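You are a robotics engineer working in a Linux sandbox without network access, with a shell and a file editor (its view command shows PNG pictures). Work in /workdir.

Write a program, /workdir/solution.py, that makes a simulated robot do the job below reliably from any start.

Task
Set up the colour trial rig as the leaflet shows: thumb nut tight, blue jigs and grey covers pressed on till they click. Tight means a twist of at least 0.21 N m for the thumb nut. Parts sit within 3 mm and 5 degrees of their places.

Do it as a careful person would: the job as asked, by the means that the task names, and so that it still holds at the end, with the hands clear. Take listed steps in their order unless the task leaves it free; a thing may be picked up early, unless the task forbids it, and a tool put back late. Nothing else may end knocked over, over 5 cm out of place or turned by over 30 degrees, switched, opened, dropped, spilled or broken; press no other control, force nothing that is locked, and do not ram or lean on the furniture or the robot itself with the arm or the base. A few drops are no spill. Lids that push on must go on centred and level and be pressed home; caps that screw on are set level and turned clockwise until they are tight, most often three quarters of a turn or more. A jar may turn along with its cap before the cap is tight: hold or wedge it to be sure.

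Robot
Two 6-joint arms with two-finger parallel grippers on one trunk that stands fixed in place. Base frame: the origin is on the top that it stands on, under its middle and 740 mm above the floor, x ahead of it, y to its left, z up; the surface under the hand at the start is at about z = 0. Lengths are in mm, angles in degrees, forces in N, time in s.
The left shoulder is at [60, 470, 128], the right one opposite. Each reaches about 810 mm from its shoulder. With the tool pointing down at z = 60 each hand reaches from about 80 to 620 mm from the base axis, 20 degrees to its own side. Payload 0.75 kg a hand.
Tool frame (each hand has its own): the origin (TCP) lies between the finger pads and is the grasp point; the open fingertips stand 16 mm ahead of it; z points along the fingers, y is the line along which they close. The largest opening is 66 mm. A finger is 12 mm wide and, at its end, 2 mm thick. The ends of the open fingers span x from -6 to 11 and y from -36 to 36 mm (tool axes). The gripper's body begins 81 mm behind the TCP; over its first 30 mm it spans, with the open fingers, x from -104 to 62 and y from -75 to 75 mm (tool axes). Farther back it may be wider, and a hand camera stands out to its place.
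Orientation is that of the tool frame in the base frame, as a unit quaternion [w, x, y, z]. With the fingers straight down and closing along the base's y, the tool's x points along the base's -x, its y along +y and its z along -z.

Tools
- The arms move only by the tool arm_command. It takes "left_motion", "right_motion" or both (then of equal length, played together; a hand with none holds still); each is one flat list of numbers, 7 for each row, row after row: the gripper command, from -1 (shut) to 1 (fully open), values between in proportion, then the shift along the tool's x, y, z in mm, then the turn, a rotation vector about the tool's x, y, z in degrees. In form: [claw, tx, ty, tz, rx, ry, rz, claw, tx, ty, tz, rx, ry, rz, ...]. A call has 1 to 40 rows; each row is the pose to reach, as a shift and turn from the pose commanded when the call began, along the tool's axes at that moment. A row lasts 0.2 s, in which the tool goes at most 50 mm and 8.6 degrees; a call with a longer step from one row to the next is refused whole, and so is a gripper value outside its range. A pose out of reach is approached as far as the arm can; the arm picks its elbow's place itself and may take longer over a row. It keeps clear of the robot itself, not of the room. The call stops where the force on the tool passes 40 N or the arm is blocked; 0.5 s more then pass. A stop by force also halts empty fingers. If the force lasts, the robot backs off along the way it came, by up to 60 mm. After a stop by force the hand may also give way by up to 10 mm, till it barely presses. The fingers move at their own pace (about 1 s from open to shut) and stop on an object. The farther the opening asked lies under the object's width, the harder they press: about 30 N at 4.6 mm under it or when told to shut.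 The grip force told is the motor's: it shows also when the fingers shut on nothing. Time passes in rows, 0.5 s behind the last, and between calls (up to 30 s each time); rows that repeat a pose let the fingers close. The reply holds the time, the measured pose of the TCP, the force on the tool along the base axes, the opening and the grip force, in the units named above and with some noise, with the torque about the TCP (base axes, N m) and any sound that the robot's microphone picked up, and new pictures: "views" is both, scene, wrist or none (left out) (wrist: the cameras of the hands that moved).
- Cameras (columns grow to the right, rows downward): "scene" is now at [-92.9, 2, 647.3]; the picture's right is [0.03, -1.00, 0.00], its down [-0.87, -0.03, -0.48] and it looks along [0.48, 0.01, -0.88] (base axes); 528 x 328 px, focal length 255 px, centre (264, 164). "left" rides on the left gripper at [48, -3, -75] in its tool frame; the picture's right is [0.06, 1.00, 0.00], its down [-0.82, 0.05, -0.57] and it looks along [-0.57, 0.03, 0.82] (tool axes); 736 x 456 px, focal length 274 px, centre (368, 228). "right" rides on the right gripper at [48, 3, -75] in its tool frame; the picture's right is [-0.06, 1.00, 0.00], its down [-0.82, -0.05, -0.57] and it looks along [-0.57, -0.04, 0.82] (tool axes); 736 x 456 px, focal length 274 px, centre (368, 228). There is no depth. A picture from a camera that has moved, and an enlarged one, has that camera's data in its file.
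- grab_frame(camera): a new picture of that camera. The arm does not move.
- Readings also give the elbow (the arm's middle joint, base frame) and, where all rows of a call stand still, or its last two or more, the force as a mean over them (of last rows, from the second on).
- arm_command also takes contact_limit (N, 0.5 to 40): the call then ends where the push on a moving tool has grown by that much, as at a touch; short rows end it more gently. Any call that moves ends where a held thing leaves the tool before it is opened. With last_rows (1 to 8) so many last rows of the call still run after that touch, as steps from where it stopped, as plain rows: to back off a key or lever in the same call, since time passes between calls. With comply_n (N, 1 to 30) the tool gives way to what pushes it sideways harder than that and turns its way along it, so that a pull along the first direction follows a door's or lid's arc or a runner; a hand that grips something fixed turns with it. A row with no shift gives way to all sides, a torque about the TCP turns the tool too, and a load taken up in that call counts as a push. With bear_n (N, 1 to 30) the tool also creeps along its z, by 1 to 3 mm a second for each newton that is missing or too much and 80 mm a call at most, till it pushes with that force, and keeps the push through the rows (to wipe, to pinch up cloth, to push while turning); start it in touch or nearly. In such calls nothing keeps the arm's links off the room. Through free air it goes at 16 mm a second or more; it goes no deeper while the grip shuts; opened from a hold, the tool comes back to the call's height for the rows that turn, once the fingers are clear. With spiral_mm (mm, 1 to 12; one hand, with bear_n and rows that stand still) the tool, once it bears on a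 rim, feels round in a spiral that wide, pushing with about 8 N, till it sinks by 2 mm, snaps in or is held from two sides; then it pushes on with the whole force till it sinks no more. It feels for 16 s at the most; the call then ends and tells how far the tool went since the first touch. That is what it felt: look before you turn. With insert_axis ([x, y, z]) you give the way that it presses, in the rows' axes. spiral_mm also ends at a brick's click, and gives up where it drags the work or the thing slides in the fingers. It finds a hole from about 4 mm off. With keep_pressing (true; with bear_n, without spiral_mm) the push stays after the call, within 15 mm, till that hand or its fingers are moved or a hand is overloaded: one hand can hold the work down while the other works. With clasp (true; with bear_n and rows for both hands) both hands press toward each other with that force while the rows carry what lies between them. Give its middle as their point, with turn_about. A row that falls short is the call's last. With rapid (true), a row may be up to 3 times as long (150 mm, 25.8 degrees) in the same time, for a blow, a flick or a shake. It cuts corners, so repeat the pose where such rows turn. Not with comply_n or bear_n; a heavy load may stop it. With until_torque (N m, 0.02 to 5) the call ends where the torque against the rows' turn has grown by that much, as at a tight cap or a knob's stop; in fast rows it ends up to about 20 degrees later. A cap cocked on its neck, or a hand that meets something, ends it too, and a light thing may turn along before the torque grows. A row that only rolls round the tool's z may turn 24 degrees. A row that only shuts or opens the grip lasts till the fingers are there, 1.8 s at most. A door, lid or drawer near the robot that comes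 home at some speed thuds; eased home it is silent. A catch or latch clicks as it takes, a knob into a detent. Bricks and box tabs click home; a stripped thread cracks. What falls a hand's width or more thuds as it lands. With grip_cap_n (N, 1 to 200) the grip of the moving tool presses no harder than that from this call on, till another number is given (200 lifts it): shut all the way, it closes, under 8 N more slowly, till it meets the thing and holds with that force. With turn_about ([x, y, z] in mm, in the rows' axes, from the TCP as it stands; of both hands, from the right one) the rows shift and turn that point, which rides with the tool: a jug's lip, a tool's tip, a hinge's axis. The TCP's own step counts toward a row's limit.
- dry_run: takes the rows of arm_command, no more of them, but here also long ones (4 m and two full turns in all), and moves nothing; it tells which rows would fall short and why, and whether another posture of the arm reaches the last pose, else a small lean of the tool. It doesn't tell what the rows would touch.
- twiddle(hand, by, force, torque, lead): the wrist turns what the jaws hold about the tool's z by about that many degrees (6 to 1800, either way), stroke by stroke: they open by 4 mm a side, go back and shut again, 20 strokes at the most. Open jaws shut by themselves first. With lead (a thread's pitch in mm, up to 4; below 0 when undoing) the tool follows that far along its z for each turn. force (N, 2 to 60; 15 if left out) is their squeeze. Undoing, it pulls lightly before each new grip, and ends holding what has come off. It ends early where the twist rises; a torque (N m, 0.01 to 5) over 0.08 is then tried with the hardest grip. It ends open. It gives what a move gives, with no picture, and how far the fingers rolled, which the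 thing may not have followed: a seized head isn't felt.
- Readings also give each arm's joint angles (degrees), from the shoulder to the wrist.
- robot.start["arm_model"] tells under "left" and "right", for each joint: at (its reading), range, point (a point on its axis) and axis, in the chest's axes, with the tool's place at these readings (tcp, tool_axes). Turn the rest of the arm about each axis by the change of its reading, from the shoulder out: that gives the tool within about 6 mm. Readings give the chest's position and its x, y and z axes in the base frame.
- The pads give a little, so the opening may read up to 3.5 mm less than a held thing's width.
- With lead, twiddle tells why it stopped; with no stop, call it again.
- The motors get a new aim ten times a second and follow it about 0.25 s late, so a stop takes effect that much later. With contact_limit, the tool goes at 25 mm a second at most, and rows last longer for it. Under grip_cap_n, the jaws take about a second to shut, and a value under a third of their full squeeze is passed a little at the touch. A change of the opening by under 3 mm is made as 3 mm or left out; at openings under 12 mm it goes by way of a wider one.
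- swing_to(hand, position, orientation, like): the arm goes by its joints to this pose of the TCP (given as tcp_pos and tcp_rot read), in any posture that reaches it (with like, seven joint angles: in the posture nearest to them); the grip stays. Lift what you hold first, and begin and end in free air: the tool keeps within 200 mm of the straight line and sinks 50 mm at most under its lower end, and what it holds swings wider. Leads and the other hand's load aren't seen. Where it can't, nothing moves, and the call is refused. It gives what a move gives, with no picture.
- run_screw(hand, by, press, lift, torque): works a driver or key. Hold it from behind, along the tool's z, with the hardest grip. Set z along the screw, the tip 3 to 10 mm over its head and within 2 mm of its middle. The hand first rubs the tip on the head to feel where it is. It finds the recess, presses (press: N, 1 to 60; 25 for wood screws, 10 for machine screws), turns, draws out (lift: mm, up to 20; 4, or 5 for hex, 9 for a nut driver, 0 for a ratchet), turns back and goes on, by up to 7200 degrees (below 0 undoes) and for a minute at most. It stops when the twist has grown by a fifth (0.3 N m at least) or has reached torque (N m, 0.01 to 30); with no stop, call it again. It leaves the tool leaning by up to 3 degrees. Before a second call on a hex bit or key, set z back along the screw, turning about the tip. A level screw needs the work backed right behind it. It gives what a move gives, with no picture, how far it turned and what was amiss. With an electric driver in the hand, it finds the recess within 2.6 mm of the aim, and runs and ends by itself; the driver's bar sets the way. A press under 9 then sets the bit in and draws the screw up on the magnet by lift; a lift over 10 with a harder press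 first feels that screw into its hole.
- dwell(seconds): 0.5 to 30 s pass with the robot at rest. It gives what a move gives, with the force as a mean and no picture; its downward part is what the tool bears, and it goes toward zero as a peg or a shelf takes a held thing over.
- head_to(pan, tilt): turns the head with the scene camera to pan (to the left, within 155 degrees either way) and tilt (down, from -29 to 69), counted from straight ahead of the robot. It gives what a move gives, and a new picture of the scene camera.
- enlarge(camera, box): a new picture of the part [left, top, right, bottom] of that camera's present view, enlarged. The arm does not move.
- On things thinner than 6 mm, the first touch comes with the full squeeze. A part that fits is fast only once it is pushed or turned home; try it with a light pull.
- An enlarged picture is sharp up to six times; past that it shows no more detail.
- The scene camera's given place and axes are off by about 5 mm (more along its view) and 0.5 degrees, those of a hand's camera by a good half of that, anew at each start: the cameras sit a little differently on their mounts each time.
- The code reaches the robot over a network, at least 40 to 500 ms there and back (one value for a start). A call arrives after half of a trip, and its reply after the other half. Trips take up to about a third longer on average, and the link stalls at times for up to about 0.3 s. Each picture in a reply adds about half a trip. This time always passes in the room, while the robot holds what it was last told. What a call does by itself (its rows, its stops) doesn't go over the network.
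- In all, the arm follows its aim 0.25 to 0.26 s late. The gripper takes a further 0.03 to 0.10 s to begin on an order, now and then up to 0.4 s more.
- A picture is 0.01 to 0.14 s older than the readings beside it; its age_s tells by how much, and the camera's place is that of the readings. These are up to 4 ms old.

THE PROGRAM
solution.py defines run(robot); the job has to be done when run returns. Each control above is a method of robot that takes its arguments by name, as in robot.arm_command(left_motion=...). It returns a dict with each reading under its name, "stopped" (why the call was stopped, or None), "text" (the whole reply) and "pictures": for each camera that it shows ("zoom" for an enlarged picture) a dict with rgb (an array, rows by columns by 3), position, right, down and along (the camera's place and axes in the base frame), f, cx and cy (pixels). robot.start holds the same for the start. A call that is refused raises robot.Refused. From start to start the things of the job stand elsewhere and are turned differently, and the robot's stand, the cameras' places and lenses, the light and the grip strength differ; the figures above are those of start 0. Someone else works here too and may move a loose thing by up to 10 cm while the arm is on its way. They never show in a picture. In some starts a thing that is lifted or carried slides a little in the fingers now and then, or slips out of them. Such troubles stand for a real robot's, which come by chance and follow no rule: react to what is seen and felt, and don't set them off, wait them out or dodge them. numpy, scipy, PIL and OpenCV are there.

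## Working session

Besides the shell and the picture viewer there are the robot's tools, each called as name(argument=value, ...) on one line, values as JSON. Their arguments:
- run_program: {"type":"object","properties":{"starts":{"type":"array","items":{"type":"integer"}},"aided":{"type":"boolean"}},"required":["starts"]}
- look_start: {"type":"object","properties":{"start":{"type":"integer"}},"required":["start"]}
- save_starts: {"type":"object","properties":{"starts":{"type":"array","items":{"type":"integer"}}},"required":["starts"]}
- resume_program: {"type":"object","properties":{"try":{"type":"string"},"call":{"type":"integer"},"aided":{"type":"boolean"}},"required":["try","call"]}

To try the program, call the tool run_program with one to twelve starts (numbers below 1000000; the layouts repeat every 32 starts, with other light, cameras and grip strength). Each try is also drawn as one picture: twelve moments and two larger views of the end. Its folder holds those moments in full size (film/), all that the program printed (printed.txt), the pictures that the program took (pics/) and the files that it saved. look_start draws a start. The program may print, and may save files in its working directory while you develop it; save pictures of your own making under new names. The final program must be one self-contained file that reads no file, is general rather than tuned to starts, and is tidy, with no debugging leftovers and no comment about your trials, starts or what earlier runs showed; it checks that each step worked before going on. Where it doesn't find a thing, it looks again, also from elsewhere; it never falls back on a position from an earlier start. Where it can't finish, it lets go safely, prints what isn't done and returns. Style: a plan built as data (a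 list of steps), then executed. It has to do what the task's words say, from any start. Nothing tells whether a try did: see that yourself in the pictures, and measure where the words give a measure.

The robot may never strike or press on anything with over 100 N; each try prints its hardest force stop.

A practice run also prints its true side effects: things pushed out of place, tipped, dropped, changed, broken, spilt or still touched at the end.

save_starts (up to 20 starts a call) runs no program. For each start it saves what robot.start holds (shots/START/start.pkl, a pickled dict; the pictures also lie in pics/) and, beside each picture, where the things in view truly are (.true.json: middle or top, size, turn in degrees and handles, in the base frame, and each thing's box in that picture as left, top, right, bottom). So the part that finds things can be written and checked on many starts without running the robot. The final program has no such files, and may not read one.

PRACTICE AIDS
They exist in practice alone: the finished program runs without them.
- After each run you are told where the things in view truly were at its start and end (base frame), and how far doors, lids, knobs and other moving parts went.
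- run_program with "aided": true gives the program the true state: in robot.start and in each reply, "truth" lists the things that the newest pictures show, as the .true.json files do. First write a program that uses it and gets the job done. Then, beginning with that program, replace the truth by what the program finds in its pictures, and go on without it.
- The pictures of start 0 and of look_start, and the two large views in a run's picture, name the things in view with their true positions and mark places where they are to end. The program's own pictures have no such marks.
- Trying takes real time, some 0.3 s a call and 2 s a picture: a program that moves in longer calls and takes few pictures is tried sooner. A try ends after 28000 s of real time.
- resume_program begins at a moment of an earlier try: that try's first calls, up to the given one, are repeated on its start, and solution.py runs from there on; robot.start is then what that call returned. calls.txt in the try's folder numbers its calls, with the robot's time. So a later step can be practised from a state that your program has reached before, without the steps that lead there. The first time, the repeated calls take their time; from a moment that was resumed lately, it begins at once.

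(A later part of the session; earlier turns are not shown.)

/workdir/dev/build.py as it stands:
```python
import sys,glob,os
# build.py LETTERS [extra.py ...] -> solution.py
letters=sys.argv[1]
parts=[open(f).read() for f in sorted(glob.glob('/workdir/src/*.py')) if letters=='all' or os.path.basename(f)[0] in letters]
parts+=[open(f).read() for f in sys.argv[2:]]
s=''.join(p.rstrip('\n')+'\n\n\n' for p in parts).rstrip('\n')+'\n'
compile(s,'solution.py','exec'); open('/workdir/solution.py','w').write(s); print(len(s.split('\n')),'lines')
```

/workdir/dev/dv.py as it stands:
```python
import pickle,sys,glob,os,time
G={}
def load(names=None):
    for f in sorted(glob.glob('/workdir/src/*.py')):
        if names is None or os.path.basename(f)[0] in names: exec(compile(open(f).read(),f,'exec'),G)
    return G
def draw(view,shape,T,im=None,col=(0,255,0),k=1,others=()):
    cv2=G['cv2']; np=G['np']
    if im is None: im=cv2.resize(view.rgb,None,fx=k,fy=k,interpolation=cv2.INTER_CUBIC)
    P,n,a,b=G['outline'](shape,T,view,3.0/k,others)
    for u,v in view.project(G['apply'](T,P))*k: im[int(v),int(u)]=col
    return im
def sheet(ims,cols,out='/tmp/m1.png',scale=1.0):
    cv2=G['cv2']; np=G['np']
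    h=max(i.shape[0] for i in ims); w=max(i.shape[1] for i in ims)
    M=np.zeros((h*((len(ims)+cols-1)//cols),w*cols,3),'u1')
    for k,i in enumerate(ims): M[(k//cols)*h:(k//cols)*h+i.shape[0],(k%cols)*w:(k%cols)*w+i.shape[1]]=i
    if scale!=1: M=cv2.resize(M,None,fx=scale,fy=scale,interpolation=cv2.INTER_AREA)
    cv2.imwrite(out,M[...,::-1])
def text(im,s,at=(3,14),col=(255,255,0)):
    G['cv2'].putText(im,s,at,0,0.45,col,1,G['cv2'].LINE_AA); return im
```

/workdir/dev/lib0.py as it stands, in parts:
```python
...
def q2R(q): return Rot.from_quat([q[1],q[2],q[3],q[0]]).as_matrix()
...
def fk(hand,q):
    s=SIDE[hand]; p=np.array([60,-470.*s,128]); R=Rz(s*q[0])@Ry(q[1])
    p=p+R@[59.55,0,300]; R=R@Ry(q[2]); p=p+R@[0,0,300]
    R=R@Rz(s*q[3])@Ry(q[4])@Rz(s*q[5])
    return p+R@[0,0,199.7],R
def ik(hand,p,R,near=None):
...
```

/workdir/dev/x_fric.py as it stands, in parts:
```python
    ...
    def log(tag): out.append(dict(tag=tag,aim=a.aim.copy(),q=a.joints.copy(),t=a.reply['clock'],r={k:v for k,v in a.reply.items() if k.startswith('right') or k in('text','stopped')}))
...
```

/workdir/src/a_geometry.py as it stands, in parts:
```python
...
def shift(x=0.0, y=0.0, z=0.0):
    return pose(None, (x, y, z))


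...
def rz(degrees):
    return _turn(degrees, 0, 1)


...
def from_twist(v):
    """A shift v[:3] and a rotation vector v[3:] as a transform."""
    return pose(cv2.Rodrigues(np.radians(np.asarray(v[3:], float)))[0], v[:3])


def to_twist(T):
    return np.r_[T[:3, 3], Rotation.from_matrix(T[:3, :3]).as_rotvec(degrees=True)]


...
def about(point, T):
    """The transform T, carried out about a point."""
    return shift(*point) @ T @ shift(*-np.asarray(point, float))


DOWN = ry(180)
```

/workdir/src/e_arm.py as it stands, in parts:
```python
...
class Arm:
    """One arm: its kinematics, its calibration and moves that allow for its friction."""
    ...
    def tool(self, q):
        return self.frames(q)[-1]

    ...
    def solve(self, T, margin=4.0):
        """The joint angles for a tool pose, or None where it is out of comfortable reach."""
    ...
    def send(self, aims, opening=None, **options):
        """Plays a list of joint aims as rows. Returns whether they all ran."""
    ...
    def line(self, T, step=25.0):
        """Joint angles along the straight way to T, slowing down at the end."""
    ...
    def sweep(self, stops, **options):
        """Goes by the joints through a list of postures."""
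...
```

```bash
cd /workdir; cat >> dev/dv.py <<'E'
def plot(series,w=520,h=300,title=''):
    """series: list of (x,y,colour,join)"""
    cv2=G['cv2']; np=G['np']; im=np.full((h,w,3),255,'u1')
    X=np.concatenate([s[0] for s in series]); Y=np.concatenate([s[1] for s in series]); x0,x1,y0,y1=X.min(),X.max(),Y.min(),Y.max()
    f=lambda x,y:(int(30+(x-x0)/(x1-x0+1e-9)*(w-40)),int(h-15-(y-y0)/(y1-y0+1e-9)*(h-35)))
    if y0<0<y1: cv2.line(im,f(x0,0),f(x1,0),(200,200,200))
    for x,y,c,j in series:
        P=[f(a,b) for a,b in zip(x,y)]
        for p in P: cv2.circle(im,p,2,c,-1)
        if j:
            for p,q in zip(P,P[1:]): cv2.line(im,p,q,c,1,cv2.LINE_AA)
    text(im,f'{title} x {x0:.2f}..{x1:.2f} y {y0:.2f}..{y1:.2f}',col=(0,0,0)); return im
E
rm -f /tmp/m?.png; python3 - <<'E'
import sys; sys.path.insert(0,'/workdir/dev')
from dv import *; globals().update(load('abd'))
np.set_printoptions(precision=2,suppress=True,linewidth=170)
ims=[]
for st in (0,8):
    L=pickle.load(open(f'/workdir/runs/011_start{st}/log.pkl','rb'))
    A=np.array([e['aim'] for e in L]); Q=np.array([e['q'] for e in L]); tag=np.array([e['tag'] for e in L])
    for i in range(14): print(tag[i],L[i]['t'],A[i]-Q[i])
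    for d in('dither0','dither1'): print(d,(A-Q)[tag==d].mean(0),(A-Q)[tag==d].std(0))
    for j in (0,1,2,3,4,5):
        k=np.where(tag=='rand')[0]; r=np.where(tag=='ramp')[0]
        if st==0 or j<3:
          ims.append(plot([(np.arange(len(r)),(A-Q)[r,j],(0,0,255),1)],380,220,f'{st} j{j} ramp'))
          ims.append(plot([(A[k,j]-Q[k-1,j],(A-Q)[k,j],(255,0,0),0)],380,220,f'rand'))
sheet(ims,4)
E
```

```text
s 6.2 [-0.1  -0.95 -0.06 -0.1   0.15 -0.22]
swing 7.1 [ 0.07 -0.38 -0.49 -0.09  0.08 -0.04]
step 8.0 [ 0.03 -0.17 -0.26  0.19  0.27  0.44]
hold 8.9 [-0.   -0.15 -0.59  0.22  0.26  0.44]
hold 9.8 [-0.   -0.17 -0.6   0.22  0.27  0.36]
hold 10.7 [-0.   -0.18 -0.61  0.22  0.27  0.36]
hold 11.6 [-0.   -0.2  -0.58  0.22  0.22  0.36]
dwell 22.3 [-0.02 -0.33 -0.65  0.18  0.26  0.34]
step 23.7 [-0.16 -1.79 -0.77  0.01  0.   -0.05]
hold 24.6 [-0.13 -1.8  -0.56 -0.   -0.06 -0.05]
hold 25.5 [-0.13 -1.75 -0.58 -0.   -0.05 -0.04]
hold 26.4 [-0.15 -1.72 -0.56 -0.01 -0.06 -0.05]
hold 27.3 [-0.15 -1.73 -0.49  0.   -0.08 -0.05]
dwell 38.0 [-0.1  -1.48 -0.41 -0.   -0.14 -0.04]
dither0 [ 0.03 -1.23 -0.27 -0.03 -0.06  0.12] [0.05 0.43 0.21 0.08 0.23 0.11]
dither1 [ 0.07 -1.22 -0.35 -0.01 -0.01  0.12] [0.03 0.13 0.09 0.05 0.15 0.08]
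s 7.3 [ 0.05  0.11  0.14  0.19 -0.82 -0.23]
swing 8.2 [-0.11 -0.56  0.31  0.21 -0.26 -0.05]
step 9.1 [ 0.14 -0.23  0.1   0.17  0.2   0.26]
hold 9.9 [ 0.15 -0.23 -0.11  0.1   0.21  0.26]
hold 10.8 [ 0.14 -0.28 -0.09  0.1   0.17  0.25]
hold 11.7 [ 0.14 -0.3  -0.11  0.1   0.17  0.25]
hold 12.5 [ 0.15 -0.3  -0.16  0.1   0.22  0.26]
dwell 23.2 [ 0.15 -0.45 -0.31  0.11  0.11  0.26]
step 24.8 [-0.04 -2.59  0.54 -0.2  -0.77  0.05]
hold 25.6 [-0.04 -2.4   0.54 -0.19 -0.67  0.05]
hold 26.5 [-0.03 -2.36  0.52 -0.19 -0.63  0.05]
hold 27.4 [-0.02 -2.32  0.5  -0.21 -0.61  0.05]
hold 28.2 [-0.03 -2.32  0.5  -0.2  -0.6   0.05]
dwell 38.9 [-0.01 -2.02  0.45 -0.18 -0.55  0.06]
dither0 [-0.   -1.12 -0.4   0.06  0.16  0.05] [0.08 0.56 0.54 0.07 0.24 0.1 ]
dither1 [ 0.07 -1.16 -0.61  0.01  0.24  0.13] [0.12 0.26 0.53 0.06 0.41 0.22]
```

View /tmp/m1.png

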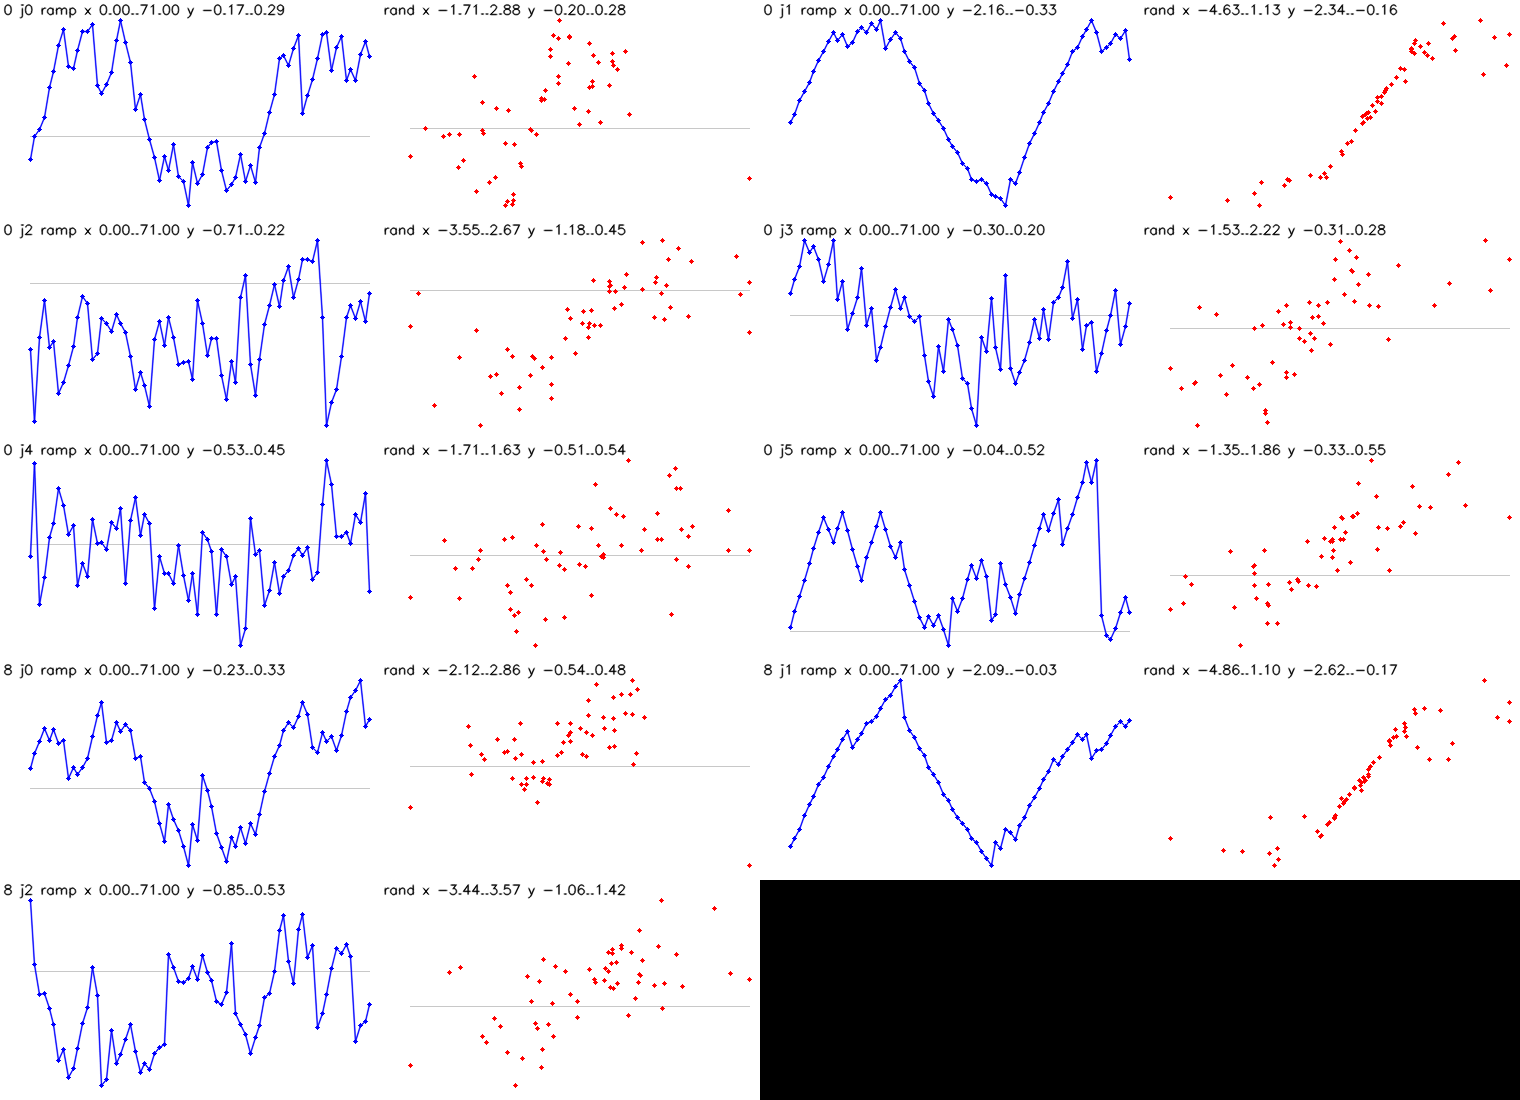

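```bash
cd /workdir; python3 - <<'E'
import sys; sys.path.insert(0,'/workdir/dev')
from dv import *; globals().update(load('abd'))
import lib0
np.set_printoptions(precision=2,suppress=True,linewidth=190)
L=pickle.load(open(f'/workdir/runs/011_start0/log.pkl','rb'))
for i in list(range(14,26))+list(range(62,86)):
    e=L[i]; p,R=lib0.fk('right',e['aim']); r=e['r']
    print(i,round(e['t']-L[i-1]['t'],1),'dq',e['q']-L[i-1]['q'],'lag',p-r['right_tcp_pos'],Rotation.from_matrix(R@lib0.q2R(r['right_tcp_rot']).T).as_rotvec(degrees=True),r.get('right_mean force'),r['right_moment'])
print(L[1]['r']['text'][:300]); print(L[20]['r']['text'])
E
sed -n 20,26p runs/011_start0/calls.txt | cut -c1-400
```

```text
14 1.1 dq [ 0.   -0.03  0.02 -0.01 -0.02  0.  ] lag [-0.58 -1.36 13.8 ] [ 1.41 -0.9  -0.04] None [-0.05, 0.0, -0.04]
15 1.1 dq [-0.01  0.02  0.46  0.01 -0.45  0.  ] lag [-1.59 -1.67 14.83] [ 1.28 -0.82 -0.04] None [-0.16, 0.06, -0.01]
16 1.1 dq [ 0.03 -0.03 -0.32  0.01  0.8   0.  ] lag [-0.71  0.01 11.58] [ 1.43 -0.88 -0.02] None [0.1, -0.16, -0.01]
17 1.1 dq [ 0.02  0.01 -0.09 -0.02 -0.09  0.  ] lag [-1.54 -0.31  9.72] [ 1.18 -0.48 -0.01] None [-0.17, 0.04, 0.0]
18 1.1 dq [-0.02  0.01  0.34  0.08 -0.16 -0.  ] lag [-1.96  0.06 10.16] [ 1.19 -0.47  0.  ] None [-0.19, 0.04, 0.02]
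19 1.1 dq [ 0.01 -0.01  0.07  0.03 -0.03  0.  ] lag [-2.39  0.13  8.91] [ 0.95 -0.43  0.  ] None [-0.09, -0.03, 0.0]
20 1.1 dq [-0.02 -0.    0.36  0.08 -0.13  0.  ] lag [-2.72  0.49  9.36] [ 0.96 -0.43  0.01] None [0.07, -0.1, 0.01]
21 1.1 dq [0.01 0.01 0.05 0.11 0.14 0.01] lag [-2.55  0.95  8.31] [ 0.86 -0.46  0.02] None [-0.18, 0.03, 0.01]
22 1.0 dq [0.14 0.01 0.01 0.   0.2  0.09] lag [-1.69  1.01  7.07] [ 0.83 -0.34 -0.08] None [0.11, -0.02, 0.02]
23 1.1 dq [ 0.05  0.01  0.01 -0.02 -0.    0.09] lag [-2.03  0.96  5.72] [ 0.65 -0.16 -0.07] None [-0.07, 0.14, 0.04]
24 1.1 dq [ 0.01  0.18 -0.05  0.21  0.37  0.01] lag [-1.57  1.3   5.68] [ 0.78 -0.48 -0.07] None [0.01, -0.13, 0.01]
25 1.1 dq [ 0.    0.04 -0.01  0.   -0.06  0.  ] lag [-2.31  1.24  4.45] [ 0.6  -0.29 -0.06] None [-0.15, 0.04, -0.01]
62 1.1 dq [-0.04 -0.01 -0.08  0.02  0.03 -0.01] lag [-0.68 -2.46 18.4 ] [ 1.83 -1.35 -0.15] None [-0.13, -0.02, -0.05]
63 1.1 dq [ 0.02 -0.05 -0.08  0.02  0.34  0.  ] lag [-0.39 -1.37 16.13] [ 1.69 -1.28 -0.15] None [0.11, -0.13, -0.01]
64 1.1 dq [-0.   -0.03  0.01 -0.   -0.03 -0.  ] lag [-1.11 -1.29 14.48] [ 1.52 -1.09 -0.14] None [-0.16, 0.06, -0.01]
65 1.2 dq [ 0.   -0.   -0.   -0.01 -0.1   0.  ] lag [-1.94 -1.41 12.92] [ 1.3  -0.8  -0.12] None [-0.13, 0.06, 0.01]
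66 1.0 dq [-0.04 -0.01  0.21  0.1   0.22 -0.  ] lag [-1.86 -0.14 12.56] [ 1.39 -1.01 -0.12] None [0.07, -0.14, -0.02]
67 1.1 dq [ 0.04  0.01 -0.03 -0.03 -0.04  0.01] lag [-2.49 -0.37 11.01] [ 1.18 -0.72 -0.11] None [-0.17, 0.08, 0.01]
68 1.1 dq [0.07 0.01 0.03 0.13 0.02 0.1 ] lag [-2.02 -0.71  9.86] [ 0.93 -0.68 -0.1 ] None [0.02, -0.11, 0.04]
69 1.1 dq [ 0.01 -0.02  0.25 -0.05 -0.03 -0.  ] lag [-2.55 -0.05  9.51] [ 1.01 -0.52 -0.09] None [-0.14, 0.02, 0.01]
70 1.1 dq [0.02 0.   0.01 0.04 0.01 0.01] lag [-2.89  0.01  8.17] [ 0.76 -0.49 -0.08] None [0.05, -0.11, 0.05]
71 1.1 dq [ 0.24  0.02 -0.    0.02  0.08  0.19] lag [-1.53 -0.94  6.92] [ 0.63 -0.41 -0.19] None [0.11, -0.11, 0.04]
72 1.1 dq [ 0.    0.01  0.1  -0.02  0.01 -0.  ] lag [-2.07 -0.6   6.08] [ 0.7  -0.26 -0.17] None [-0.05, 0.13, 0.01]
73 1.1 dq [ 0.01 -0.02  0.11  0.21  0.22  0.01] lag [-1.41  0.04  5.15] [ 0.64 -0.4  -0.17] None [0.01, -0.05, 0.01]
74 1.1 dq [-0.    0.05 -0.01 -0.    0.01  0.  ] lag [-2.06  0.18  4.11] [ 0.46 -0.22 -0.16] None [-0.17, 0.02, -0.01]
75 1.1 dq [-0.01 -0.    0.49  0.19 -0.31  0.  ] lag [-2.21  0.11  5.18] [ 0.36 -0.25 -0.15] None [0.07, -0.14, 0.02]
76 1.1 dq [ 0.05  0.03  0.64 -0.02 -0.18 -0.01] lag [-2.06  0.94  7.45] [ 0.52 -0.31 -0.25] None [0.17, -0.07, 0.03]
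77 1.0 dq [ 0.14  0.02 -0.01  0.04  0.18  0.11] lag [-1.21  0.66  6.12] [ 0.42 -0.35 -0.24] None [-0.04, 0.11, 0.0]
78 1.1 dq [-0.01  0.22  0.04  0.19  0.33 -0.02] lag [-0.87  1.28  6.89] [ 0.65 -0.62 -0.34] None [0.09, -0.11, -0.02]
79 1.1 dq [ 0.02  0.28 -0.07 -0.    0.05  0.52] lag [-1.62  0.79  7.57] [ 0.75 -0.59  0.25] None [0.15, 0.01, 0.0]
80 1.1 dq [ 0.16  0.06 -0.1  -0.01  0.03  0.11] lag [-1.28  0.    6.15] [ 0.58 -0.41  0.25] None [-0.12, 0.16, -0.03]
81 1.1 dq [0.02 0.06 0.04 0.01 0.11 0.06] lag [-1.55  0.31  5.53] [ 0.58 -0.41  0.16] None [-0.07, 0.09, 0.04]
82 1.1 dq [ 0.08  0.01  0.17 -0.02 -0.1   0.02] lag [-1.61  0.21  5.02] [ 0.36 -0.12  0.16] None [-0.14, 0.13, 0.0]
83 1.1 dq [-0.02  0.15  0.01  0.2   0.09  0.  ] lag [-1.78  0.1   5.  ] [ 0.3  -0.26  0.17] None [0.08, -0.13, -0.01]
84 1.1 dq [ 0.02  0.02  0.2   0.   -0.1   0.  ] lag [-2.25  0.19  4.79] [ 0.27 -0.15  0.18] None [-0.16, 0.03, 0.0]
85 1.1 dq [ 0.09  0.39 -0.04 -0.01  0.57  0.1 ] lag [-1.62  0.98  6.59] [ 0.86 -0.42  0.19] None [0.09, -0.05, 0.04]
clock: 7.1
left_tcp_pos: [197.4, 520.6, 297.7]
left_tcp_rot: [0.001, -0.002, 1.0, -0.007]
left_wrist_force: [2.3, 0.6, 2.1]
left_moment: [0.12, -0.13, 0.04]
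left_gripper_width: 66.0
left_grasp_force: 0.0
left_joint angles: [-21.2, -37.9, 0.0, 109.2, 0.8, 108.9, -20.8]
left_elbow: [-68.0, 419.9, 400.
clock: 45.7
left_tcp_pos: [196.2, 520.1, 297.1]
left_tcp_rot: [-0.001, -0.002, 1.0, -0.009]
left_wrist_force: [-0.5, -0.7, 0.1]
left_moment: [-0.03, 0.0, 0.0]
left_gripper_width: 66.0
left_grasp_force: 0.0
left_joint angles: [-21.3, -38.0, 0.0, 109.4, 0.9, 109.0, -20.9]
left_elbow: [-68.0, 419.9, 400.8]
right_tcp_pos: [347.9, -53.0, 223.3]
right_tcp_rot: [0.04, -0.34, 0.939, 0.015]
right_wrist_force: [-2.3, -3.7, -1.7]
right_moment: [0.07, -0.1, 0.01]
right_gripper_width: 66.0
right_grasp_force: 0.0
right_joint angles: [55.9, 28.6, 0.0, 50.0, -1.3, 96.7, 15.8]
right_elbow: [170.0, -307.8, 363.0]
right joints allow a turn about the tool's z of: [150.0, -190.0]
chest position: [-0.0, 0.2, 128.0]
chest axes: [[1.0, 0.0, 0.0], [0.0, 1.0, 0.0], [0.0, 0.0, 1.0]]
head pan, tilt: [1.7, 61.0]
20 43.5 s arm_command
21 44.6 s arm_command
22 45.7 s arm_command
23 46.8 s arm_command
24 47.8 s arm_command
25 48.9 s arm_command
26 50.0 s arm_command
```

```bash
cd /workdir; tail -12 runs/007_start0/solution.py; python3 - <<'E'
import sys; sys.path.insert(0,'/workdir/dev')
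from lib0 import *
np.set_printoptions(precision=2,suppress=True,linewidth=190)
L=[e for e in pickle.load(open(f'/workdir/runs/007_start0/log.pkl','rb')) if e['tag']=='fr']
for e in L[:34]:
    q=ik('right',e['right_tcp_pos'],q2R(e['right_tcp_rot'])); print(e['cmd'][0],e['right_tcp_pos'],ik('right',*e['cmd'])-q,e['right_moment'])
print(q)
E
```

```text
    A.goj([330,-220,200],DOWN)
    for g in (1,0.5,0.2,0,-0.3,-0.6,-0.8,-1):
        r=A.go(A.p,g=g,hold=5,views='wrist',tag='open'); print(g,r['right_gripper_width'])
    # friction: small steps
    p0=A.p.copy()
    for ax in range(3):
        out=[]
        for d in (1,2,3,4,6,8,7,6,5,4,2,0,-2,0):
            p=p0.copy(); p[ax]+=d; r=A.go(p,tag='fr'); out.append((d,*np.round(np.array(r['right_tcp_pos'])-p0,1).tolist()))
        print(ax,out)
    print(r['text'])
    save()
[ 331. -220.  200.] [328.7, -220.7, 197.3] [ 0.09  0.14 -0.69 -0.47  0.21  0.14] [-0.08, 0.15, -0.01]
[ 332. -220.  200.] [329.0, -220.9, 197.4] [ 0.    0.31 -0.89 -0.4   0.31  0.15] [0.0, 0.12, 0.0]
[ 333. -220.  200.] [329.2, -221.0, 197.5] [-0.07  0.44 -1.02 -0.4   0.32  0.08] [0.01, 0.07, -0.05]
[ 334. -220.  200.] [330.5, -221.3, 198.7] [ 0.05  0.62 -1.01 -0.49  0.37  0.21] [0.07, -0.02, 0.0]
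[ 336. -220.  200.] [332.3, -220.7, 200.8] [-0.08  0.87 -0.93 -0.43  0.44 -0.04] [0.12, -0.03, -0.03]
[ 338. -220.  200.] [334.5, -220.9, 201.0] [-0.03  0.87 -0.9  -0.43  0.41  0.01] [0.15, -0.08, -0.04]
[ 337. -220.  200.] [334.6, -220.9, 201.1] [ 0.08  0.72 -0.69 -0.43  0.35  0.12] [0.12, -0.1, -0.02]
[ 336. -220.  200.] [334.7, -220.8, 201.1] [ 0.19  0.55 -0.48 -0.43  0.31  0.22] [0.14, -0.05, 0.02]
[ 335. -220.  200.] [334.7, -220.8, 201.1] [ 0.29  0.41 -0.3  -0.43  0.27  0.33] [-0.03, 0.1, 0.02]
[ 334. -220.  200.] [334.6, -220.9, 201.1] [ 0.39  0.3  -0.16 -0.43  0.25  0.43] [0.07, 0.01, -0.02]
[ 332. -220.  200.] [332.7, -220.7, 199.5] [ 0.37  0.02 -0.13 -0.41  0.16  0.53] [-0.02, 0.02, -0.01]
[ 330. -220.  200.] [330.5, -220.6, 197.1] [ 0.34 -0.21 -0.29 -0.4   0.25  0.49] [-0.03, 0.18, -0.02]
[ 328. -220.  200.] [328.4, -220.4, 196.7] [ 0.26 -0.28 -0.29 -0.31  0.23  0.4 ] [-0.07, 0.14, 0.05]
[ 330. -220.  200.] [328.3, -220.5, 196.8] [ 0.09  0.07 -0.7  -0.4   0.37  0.24] [0.04, 0.08, 0.0]
[ 330. -219.  200.] [328.3, -220.4, 196.9] [ 0.19  0.19 -0.83 -0.4   0.38  0.35] [0.04, 0.01, -0.02]
[ 330. -218.  200.] [328.3, -220.3, 197.1] [ 0.3   0.31 -0.94 -0.4   0.37  0.45] [0.06, -0.04, 0.03]
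[ 330. -217.  200.] [328.2, -219.2, 197.9] [ 0.32  0.38 -0.87 -0.48  0.31  0.48] [0.11, -0.06, 0.02]
[ 330. -216.  200.] [328.1, -218.7, 198.3] [ 0.37  0.57 -1.03 -0.49  0.44  0.53] [0.14, -0.06, 0.02]
[ 330. -214.  200.] [327.7, -216.7, 199.2] [ 0.32  0.75 -1.08 -0.49  0.48  0.37] [0.06, 0.0, 0.01]
[ 330. -212.  200.] [328.1, -215.3, 200.7] [ 0.35  1.01 -1.13 -0.34  0.59  0.38] [0.14, -0.06, 0.03]
[ 330. -213.  200.] [328.2, -215.2, 200.8] [ 0.24  0.86 -0.91 -0.34  0.53  0.27] [0.14, -0.07, 0.0]
[ 330. -214.  200.] [328.2, -215.2, 200.9] [ 0.13  0.73 -0.73 -0.34  0.48  0.16] [0.14, -0.07, 0.0]
[ 330. -215.  200.] [328.2, -215.2, 200.9] [ 0.01  0.6  -0.57 -0.34  0.45  0.04] [0.02, 0.03, -0.01]
[ 330. -216.  200.] [328.2, -215.2, 200.8] [-0.1   0.47 -0.43 -0.34  0.44 -0.07] [0.09, -0.05, -0.01]
[ 330. -218.  200.] [329.0, -216.9, 200.6] [-0.05  0.21 -0.15 -0.34  0.25 -0.02] [0.02, 0.01, -0.05]
[ 330. -220.  200.] [329.6, -218.5, 199.8] [-0.03 -0.04  0.01 -0.33  0.18  0.11] [0.0, 0.07, 0.01]
[ 330. -222.  200.] [329.0, -221.0, 196.7] [-0.05 -0.27 -0.3  -0.31  0.23  0.09] [-0.06, 0.14, 0.01]
[ 330. -220.  200.] [328.9, -221.1, 196.7] [ 0.18  0.01 -0.65 -0.31  0.3   0.32] [0.02, 0.01, 0.02]
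[ 330. -220.  201.] [328.8, -221.1, 196.9] [ 0.17  0.01 -0.81 -0.31  0.45  0.31] [0.09, -0.08, -0.04]
[ 330. -220.  202.] [328.8, -221.5, 197.6] [ 0.21 -0.04 -0.79 -0.3   0.34  0.35] [0.11, -0.1, -0.01]
[ 330. -220.  203.] [328.5, -221.7, 197.9] [ 0.2   0.01 -1.   -0.3   0.48  0.34] [0.1, -0.06, 0.02]
[ 330. -220.  204.] [328.3, -221.7, 198.9] [ 0.18 -0.06 -0.9  -0.3   0.3   0.32] [0.1, -0.09, 0.02]
[ 330. -220.  206.] [328.0, -221.9, 199.5] [ 0.17 -0.01 -1.23 -0.3   0.58  0.31] [0.08, -0.12, -0.04]
[ 330. -220.  208.] [328.3, -221.8, 202.2] [ 0.19 -0.05 -1.06 -0.3   0.44  0.32] [0.14, -0.12, 0.0]
[42.61  1.77 92.85  0.3  86.05 42.47]
```

```bash
cd /workdir; cat > dev/x_fric.py <<'E'
import pickle,os
def run(robot):
    np.set_printoptions(precision=2,suppress=True,linewidth=190)
    a=Arm(robot,'right'); b=Arm(robot,'left')
    b.sweep([b.solve(shift(200,520,300)@DOWN)])
    sc=np.array([.5,1,1,.5,.5,.5])
    for P in ((330,-220,200),(330,-50,200)):
      for name,n,kind in (('cart1',1,'c'),('cart2',2,'c'),('joint1',1,'j'),('joint2',2,'j'),('joint5',5,'j'),('tiny1',1,'t'),('tiny2',2,'t')):
        T=shift(*P)@rz(40)@DOWN; q0=a.solve(T); a.send([q0-2*sc,q0-sc,q0]); 
        if kind=='c': a.send([a.solve(shift(3,6,0)@a.tool(a.aim))])
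        lag=[]
        for i in range(9):
            aim={'c':lambda:a.solve(shift(.4,.8,0)@a.tool(a.aim)),'j':lambda:a.aim+0.1*sc,'t':lambda:a.aim+0.002*sc}[kind]()
            a.send([aim]*n); lag.append(a.aim-a.joints)
        print(P,name,np.mean(lag,0),np.std(np.diff(lag,axis=0),0)/1.41)
E
python3 dev/build.py abde dev/x_fric.py
```

```text
551 lines
```

run_program(starts=[0], aided=true)

```text
start 0: the program ran to its end; ended at 166 s after 145 calls; force stops 0; side effects: none; picture: runs/012_start0/film.png
truly, at the start (base frame, mm): drive wheel middle [228.0, 205.0, 12.0], turned -20.0 degrees; spray shield middle [435.0, 223.0, 10.0], turned -2.0 degrees; wheel spindle middle [300.0, 390.0, 41.0], turned 118.0 degrees; drip cone middle [469.0, -65.0, 10.0], turned -49.0 degrees; wheel spindle middle [138.0, 262.0, 41.0], turned -170.0 degrees; drip cone middle [160.0, -61.0, 10.0], turned 20.0 degrees; wheel spindle middle [109.0, 98.0, 41.0], turned -74.0 degrees; drip cone middle [350.0, -211.0, 10.0], turned 166.0 degrees; wheel spindle middle [614.0, 316.0, 41.0], turned 70.0 degrees; drip cone middle [183.0, 88.0, 10.0], turned -50.0 degrees; thumb nut middle [212.0, 21.0, 8.0], turned 163.0 degrees; trial jig middle [504.0, 87.0, 8.0], turned -43.0 degrees; primed cover middle [259.0, -108.0, 12.0], turned -170.0 degrees; trial jig middle [513.0, -449.0, 8.0], turned 133.0 degrees; primed cover middle [308.0, -461.0, 12.0], turned 0.0 degrees; trial jig middle [109.0, -179.0, 8.0], turned 68.0 degrees
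truly, at the end (base frame, mm): drive wheel middle [228.0, 205.0, 12.0], turned -20.0 degrees; spray shield middle [435.0, 223.0, 10.0], turned -2.0 degrees; wheel spindle middle [300.0, 390.0, 41.0], turned 118.0 degrees; drip cone middle [469.0, -65.0, 10.0], turned -49.0 degrees; wheel spindle middle [138.0, 262.0, 41.0], turned -170.0 degrees; drip cone middle [160.0, -61.0, 10.0], turned 20.0 degrees; wheel spindle middle [109.0, 98.0, 41.0], turned -74.0 degrees; drip cone middle [350.0, -211.0, 10.0], turned 166.0 degrees; wheel spindle middle [614.0, 316.0, 41.0], turned 70.0 degrees; drip cone middle [183.0, 88.0, 10.0], turned -50.0 degrees; thumb nut middle [212.0, 21.0, 8.0], turned 163.0 degrees; trial jig middle [504.0, 87.0, 8.0], turned -43.0 degrees; primed cover middle [259.0, -108.0, 12.0], turned -170.0 degrees; trial jig middle [513.0, -449.0, 8.0], turned 133.0 degrees; primed cover middle [308.0, -461.0, 12.0], turned 0.0 degrees; trial jig middle [109.0, -179.0, 8.0], turned 68.0 degrees
(330, -220, 200) cart1 [ 0.4   0.79 -0.78 -0.3   0.14  0.45] [0.03 0.05 0.07 0.01 0.03 0.05]
(330, -220, 200) cart2 [ 0.36  0.86 -0.88 -0.3   0.32  0.32] [0.03 0.08 0.09 0.01 0.04 0.05]
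(330, -220, 200) joint1 [ 0.18  0.9  -0.3  -0.28  0.41  0.17] [0.04 0.06 0.07 0.04 0.05 0.03]
(330, -220, 200) joint2 [ 0.12  0.95 -0.5  -0.32  0.53  0.2 ] [0.03 0.1  0.09 0.07 0.08 0.02]
(330, -220, 200) joint5 [ 0.15  1.03 -0.62 -0.34  0.62  0.25] [0.03 0.06 0.06 0.08 0.12 0.05]
(330, -220, 200) tiny1 [ 0.23  1.04 -0.74 -0.51  0.63  0.36] [0.02 0.02 0.01 0.01 0.02 0.03]
(330, -220, 200) tiny2 [ 0.12  0.84 -0.51 -0.5   0.6   0.21] [0.   0.   0.02 0.   0.01 0.02]
(330, -50, 200) cart1 [ 0.09  0.73 -0.88 -0.09  0.3  -0.19] [0.02 0.09 0.15 0.01 0.09 0.02]
(330, -50, 200) cart2 [-0.04  0.64 -0.72  0.01  0.16 -0.25] [0.02 0.07 0.17 0.01 0.1  0.03]
(330, -50, 200) joint1 [-0.06  0.88 -0.87 -0.15  0.57 -0.1 ] [0.03 0.06 0.11 0.05 0.15 0.05]
(330, -50, 200) joint2 [-0.12  0.85 -0.73 -0.05  0.56 -0.1 ] [0.05 0.08 0.14 0.05 0.14 0.03]
(330, -50, 200) joint5 [-0.12  0.83 -0.86 -0.13  0.71  0.14] [0.05 0.04 0.13 0.07 0.1  0.05]
(330, -50, 200) tiny1 [-0.21  0.97 -1.07  0.02  0.85  0.02] [0.   0.01 0.01 0.   0.02 0.02]
(330, -50, 200) tiny2 [-0.19  0.74 -0.44  0.15  0.42  0.07] [0.01 0.02 0.03 0.01 0.02 0.  ]
```

```bash
cd /workdir; cat > dev/x_fric.py <<'E'
import pickle,os
def run(robot):
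    np.set_printoptions(precision=2,suppress=True,linewidth=190)
    a=Arm(robot,'right'); b=Arm(robot,'left')
    b.sweep([b.solve(shift(200,520,300)@DOWN)])
    sc=np.array([.5,1,1,.5,.5,.5]); out={}
    for P in ((330,-50,200),):
      for name,n,step,N,kw in (('a',20,0.1,14,{}),('b',1,0.02,50,{}),('c',1,0.1,14,dict(contact_limit=30)),('d',1,0.1,14,dict(rapid=True)),('e',1,0.1,14,{}),('f',1,0.4,10,{})):
        T=shift(*P)@rz(40)@DOWN; q0=a.solve(T); a.send([q0-2*sc,q0-sc,q0,q0+.2*sc,q0+.4*sc]); 
        lag=[]
        for i in range(N):
            a.send(list(np.linspace(a.aim,a.aim+step*sc,n+1)[1:]),**kw); lag.append(a.aim-a.joints)
        print(P,name,np.mean(lag,0),np.std(np.diff(lag,axis=0),0)/1.41); out[name]=np.array(lag)
    pickle.dump(out,open('log.pkl','wb'))
E
python3 dev/build.py abde dev/x_fric.py
```

```text
550 lines
```

run_program(starts=[0], aided=true)

```text
start 0: the program ran to its end; ended at 174 s after 123 calls; force stops 0; side effects: none; picture: runs/013_start0/film.png
truly, at the start (base frame, mm): drive wheel middle [228.0, 205.0, 12.0], turned -20.0 degrees; spray shield middle [435.0, 223.0, 10.0], turned -2.0 degrees; wheel spindle middle [300.0, 390.0, 41.0], turned 118.0 degrees; drip cone middle [469.0, -65.0, 10.0], turned -49.0 degrees; wheel spindle middle [138.0, 262.0, 41.0], turned -170.0 degrees; drip cone middle [160.0, -61.0, 10.0], turned 20.0 degrees; wheel spindle middle [109.0, 98.0, 41.0], turned -74.0 degrees; drip cone middle [350.0, -211.0, 10.0], turned 166.0 degrees; wheel spindle middle [614.0, 316.0, 41.0], turned 70.0 degrees; drip cone middle [183.0, 88.0, 10.0], turned -50.0 degrees; thumb nut middle [212.0, 21.0, 8.0], turned 163.0 degrees; trial jig middle [504.0, 87.0, 8.0],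 turned -43.0 degrees; primed cover middle [259.0, -108.0, 12.0], turned -170.0 degrees; trial jig middle [513.0, -449.0, 8.0], turned 133.0 degrees; primed cover middle [308.0, -461.0, 12.0], turned 0.0 degrees; trial jig middle [109.0, -179.0, 8.0], turned 68.0 degrees
truly, at the end (base frame, mm): drive wheel middle [228.0, 205.0, 12.0], turned -20.0 degrees; spray shield middle [435.0, 223.0, 10.0], turned -2.0 degrees; wheel spindle middle [300.0, 390.0, 41.0], turned 118.0 degrees; drip cone middle [469.0, -65.0, 10.0], turned -49.0 degrees; wheel spindle middle [138.0, 262.0, 41.0], turned -170.0 degrees; drip cone middle [160.0, -61.0, 10.0], turned 20.0 degrees; wheel spindle middle [109.0, 98.0, 41.0], turned -74.0 degrees; drip cone middle [350.0, -211.0, 10.0], turned 166.0 degrees; wheel spindle middle [614.0, 316.0, 41.0], turned 70.0 degrees; drip cone middle [183.0, 88.0, 10.0], turned -50.0 degrees; thumb nut middle [212.0, 21.0, 8.0], turned 163.0 degrees; trial jig middle [504.0, 87.0, 8.0], turned -43.0 degrees; primed cover middle [259.0, -108.0, 12.0], turned -170.0 degrees; primed cover middle [308.0, -461.0, 12.0], turned 0.0 degrees; trial jig middle [109.0, -179.0, 8.0], turned 68.0 degrees; primed cover middle [164.0, -255.0, 12.0], turned -175.0 degrees
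(330, -50, 200) a [ 0.18  0.56 -0.28 -0.08  0.21  0.17] [0.04 0.05 0.07 0.06 0.14 0.03]
(330, -50, 200) b [ 0.07  0.68 -0.59  0.05  0.46  0.16] [0.02 0.05 0.05 0.03 0.1  0.02]
(330, -50, 200) c [ 0.07  0.77 -0.69  0.08  0.57 -0.12] [0.03 0.09 0.09 0.06 0.15 0.05]
(330, -50, 200) d [-0.02  1.07 -1.19  0.12  0.95 -0.16] [0.04 0.07 0.06 0.06 0.1  0.03]
(330, -50, 200) e [-0.03  1.11 -1.33  0.08  0.98  0.02] [0.04 0.1  0.11 0.06 0.15 0.03]
(330, -50, 200) f [-0.11  1.05 -1.1   0.15  0.98 -0.07] [0.09 0.2  0.15 0.09 0.18 0.07]
```

```bash
cd /workdir; rm -f /tmp/m?.png; python3 - <<'E'
import sys; sys.path.insert(0,'/workdir/dev')
from dv import *; globals().update(load('abd'))
o=pickle.load(open(sorted(glob.glob('/workdir/runs/*/log.pkl'))[-1],'rb'))
C=[(0,0,0),(255,0,0),(0,160,0),(0,0,255),(255,0,255),(0,200,200)]
sheet([plot([(np.arange(len(l)),l[:,j],C[j],1) for j in range(6)],500,330,k) for k,l in o.items()],3)
E
```

```text
(no output)
```

View /tmp/m1.png

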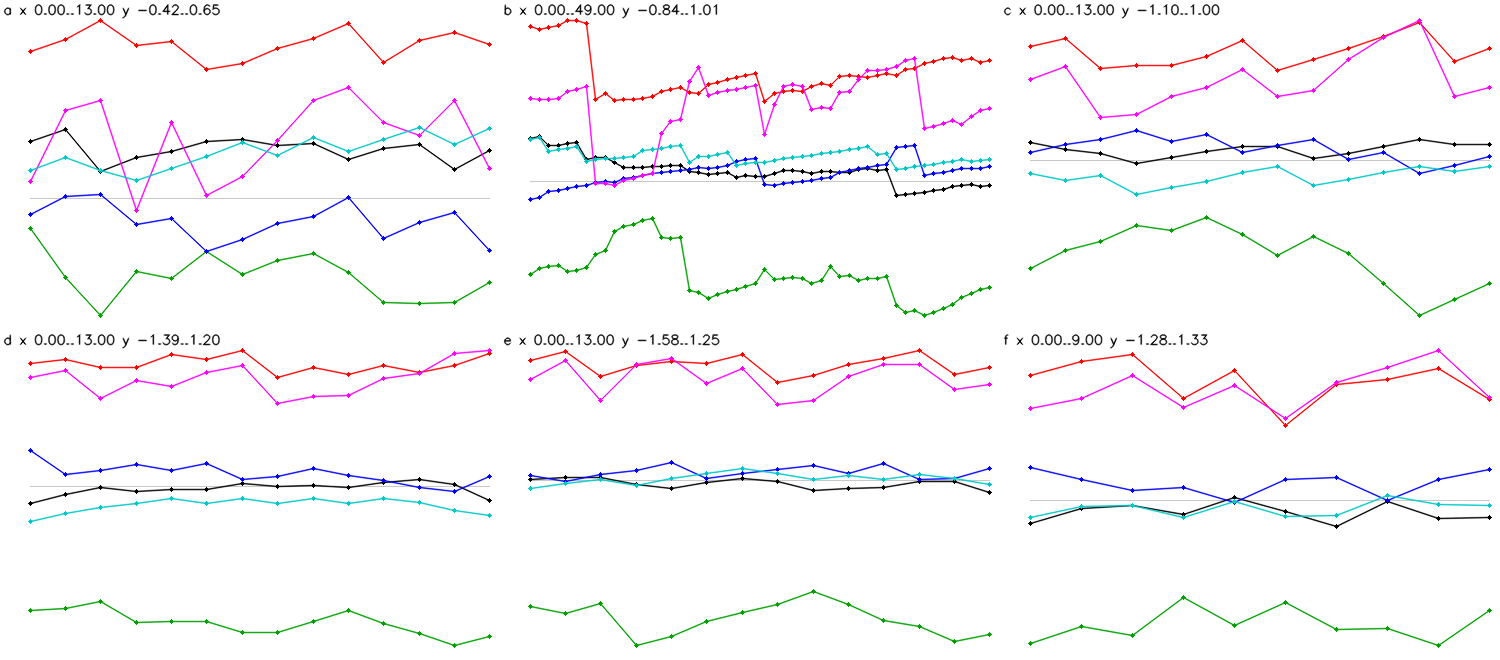

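```bash
cd /workdir; cat > dev/x_fric.py <<'E'
import pickle,os
def run(robot):
    a=Arm(robot,'right'); b=Arm(robot,'left')
    b.sweep([b.solve(shift(200,520,300)@DOWN)]); out={}
    for name,D,N in (('x',shift(.1,0,0),50),('z',shift(0,0,-.1),40),('y',shift(0,.25,0),40),('roll',rz(.03),40)):
        T=shift(330,-50,200)@DOWN
        def at(k):
            t=to_twist(D)*k
            return about(T[:3,3],from_twist(t))@T
        a.send([a.solve(at(k)) for k in(-200,-100,-50,-20,-10,0)])
        Q=[]
        for i in range(N):
            a.send([a.solve(at(i+1))]); Q.append(a.joints-a.solve(T))
        out[name]=np.array(Q)-Q[0]
    pickle.dump(out,open('log.pkl','wb'))
E
python3 dev/build.py abde dev/x_fric.py
```

```text
551 lines
```

run_program(starts=[0], aided=true)

```text
start 0: the program ran to its end; ended at 165 s after 175 calls; force stops 0; side effects: none; picture: runs/014_start0/film.png
truly, at the start (base frame, mm): drive wheel middle [228.0, 205.0, 12.0], turned -20.0 degrees; spray shield middle [435.0, 223.0, 10.0], turned -2.0 degrees; wheel spindle middle [300.0, 390.0, 41.0], turned 118.0 degrees; drip cone middle [469.0, -65.0, 10.0], turned -49.0 degrees; wheel spindle middle [138.0, 262.0, 41.0], turned -170.0 degrees; drip cone middle [160.0, -61.0, 10.0], turned 20.0 degrees; wheel spindle middle [109.0, 98.0, 41.0], turned -74.0 degrees; drip cone middle [350.0, -211.0, 10.0], turned 166.0 degrees; wheel spindle middle [614.0, 316.0, 41.0], turned 70.0 degrees; drip cone middle [183.0, 88.0, 10.0], turned -50.0 degrees; thumb nut middle [212.0, 21.0, 8.0], turned 163.0 degrees; trial jig middle [504.0, 87.0, 8.0], turned -43.0 degrees; primed cover middle [259.0, -108.0, 12.0], turned -170.0 degrees; trial jig middle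 [513.0, -449.0, 8.0], turned 133.0 degrees; primed cover middle [308.0, -461.0, 12.0], turned 0.0 degrees; trial jig middle [109.0, -179.0, 8.0], turned 68.0 degrees
truly, at the end (base frame, mm): drive wheel middle [228.0, 205.0, 12.0], turned -20.0 degrees; spray shield middle [435.0, 223.0, 10.0], turned -2.0 degrees; wheel spindle middle [300.0, 390.0, 41.0], turned 118.0 degrees; drip cone middle [469.0, -65.0, 10.0], turned -49.0 degrees; wheel spindle middle [138.0, 262.0, 41.0], turned -170.0 degrees; drip cone middle [160.0, -61.0, 10.0], turned 20.0 degrees; wheel spindle middle [109.0, 98.0, 41.0], turned -74.0 degrees; drip cone middle [350.0, -211.0, 10.0], turned 166.0 degrees; wheel spindle middle [614.0, 316.0, 41.0], turned 70.0 degrees; drip cone middle [183.0, 88.0, 10.0], turned -50.0 degrees; thumb nut middle [212.0, 21.0, 8.0], turned 163.0 degrees; trial jig middle [504.0, 87.0, 8.0], turned -43.0 degrees; primed cover middle [259.0, -108.0, 12.0], turned -170.0 degrees; trial jig middle [513.0, -449.0, 8.0], turned 133.0 degrees; primed cover middle [308.0, -461.0, 12.0], turned 0.0 degrees; trial jig middle [109.0, -179.0, 8.0], turned 68.0 degrees
```

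```bash
cd /workdir; rm -f /tmp/m?.png; python3 - <<'E'
import sys; sys.path.insert(0,'/workdir/dev')
from dv import *; globals().update(load('abd'))
o=pickle.load(open(sorted(glob.glob('/workdir/runs/*/log.pkl'))[-1],'rb'))
C=[(0,0,0),(255,0,0),(0,160,0),(0,0,255),(255,0,255),(0,200,200)]
sheet([plot([(np.arange(len(l)),l[:,j],C[j],1) for j in range(6)],600,330,k) for k,l in o.items()],2)
E
```

```text
(no output)
```

View /tmp/m1.png

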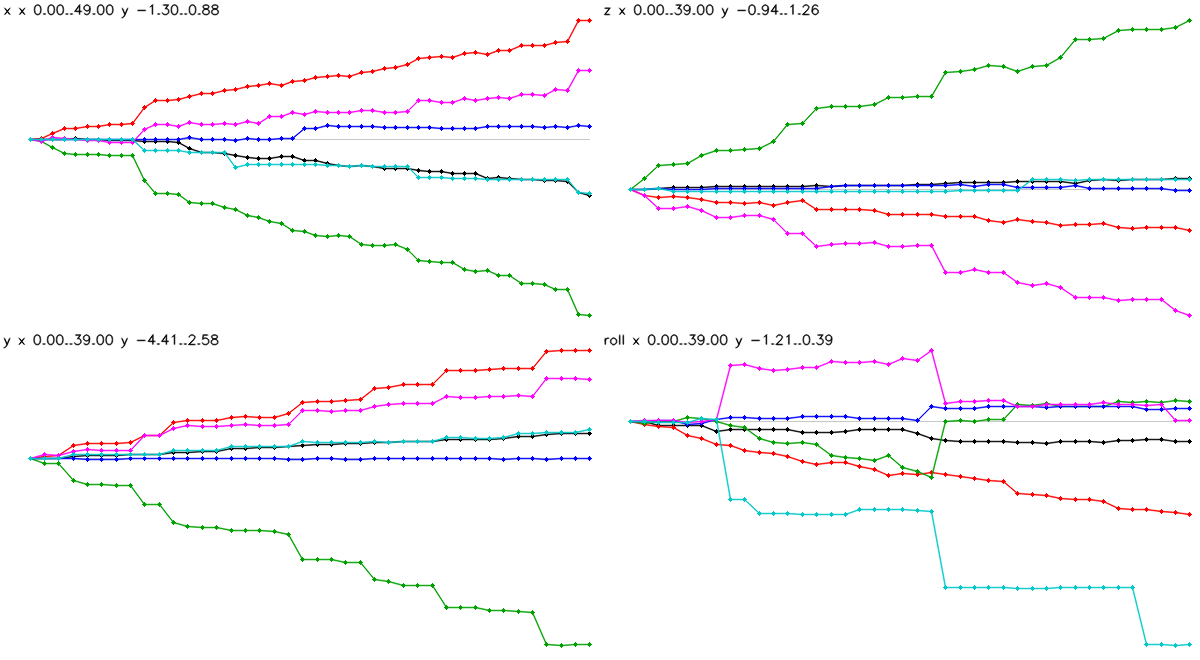

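```bash
cd /workdir; cat > dev/x_fric.py <<'E'
import pickle,os
def run(robot):
    np.set_printoptions(precision=2,suppress=True,linewidth=190)
    a=Arm(robot,'right'); b=Arm(robot,'left')
    b.sweep([b.solve(shift(200,520,300)@DOWN)])
    sc=np.array([.5,1,1,.5,.5,.5]); out={}; R=np.array([0,0,0,0,0,1.])
    for name,W,step,N in (('a',[1,0],.07,20),('b',[1.5,-1.5,1.5,0],.07,20),('c',[3,0],.07,20),('d',[6,0],.07,20),('e',[2,-2,2,0],.3,16),('f',[.6,-.6,.6,0],.07,20)):
        T=shift(330,-50,200)@rz(40)@DOWN; q0=a.solve(T); a.send([q0-4*sc,q0-3*sc,q0-2*sc]); 
        lag=[]
        for i in range(N):
            q=a.aim+step*sc
            a.send([q+R*w for w in W]); lag.append(a.aim-a.joints)
        print(name,np.mean(lag,0),np.std(np.diff(lag,axis=0),0)/1.41); out[name]=np.array(lag)
    pickle.dump(out,open('log.pkl','wb'))
E
python3 dev/build.py abde dev/x_fric.py
```

```text
550 lines
```

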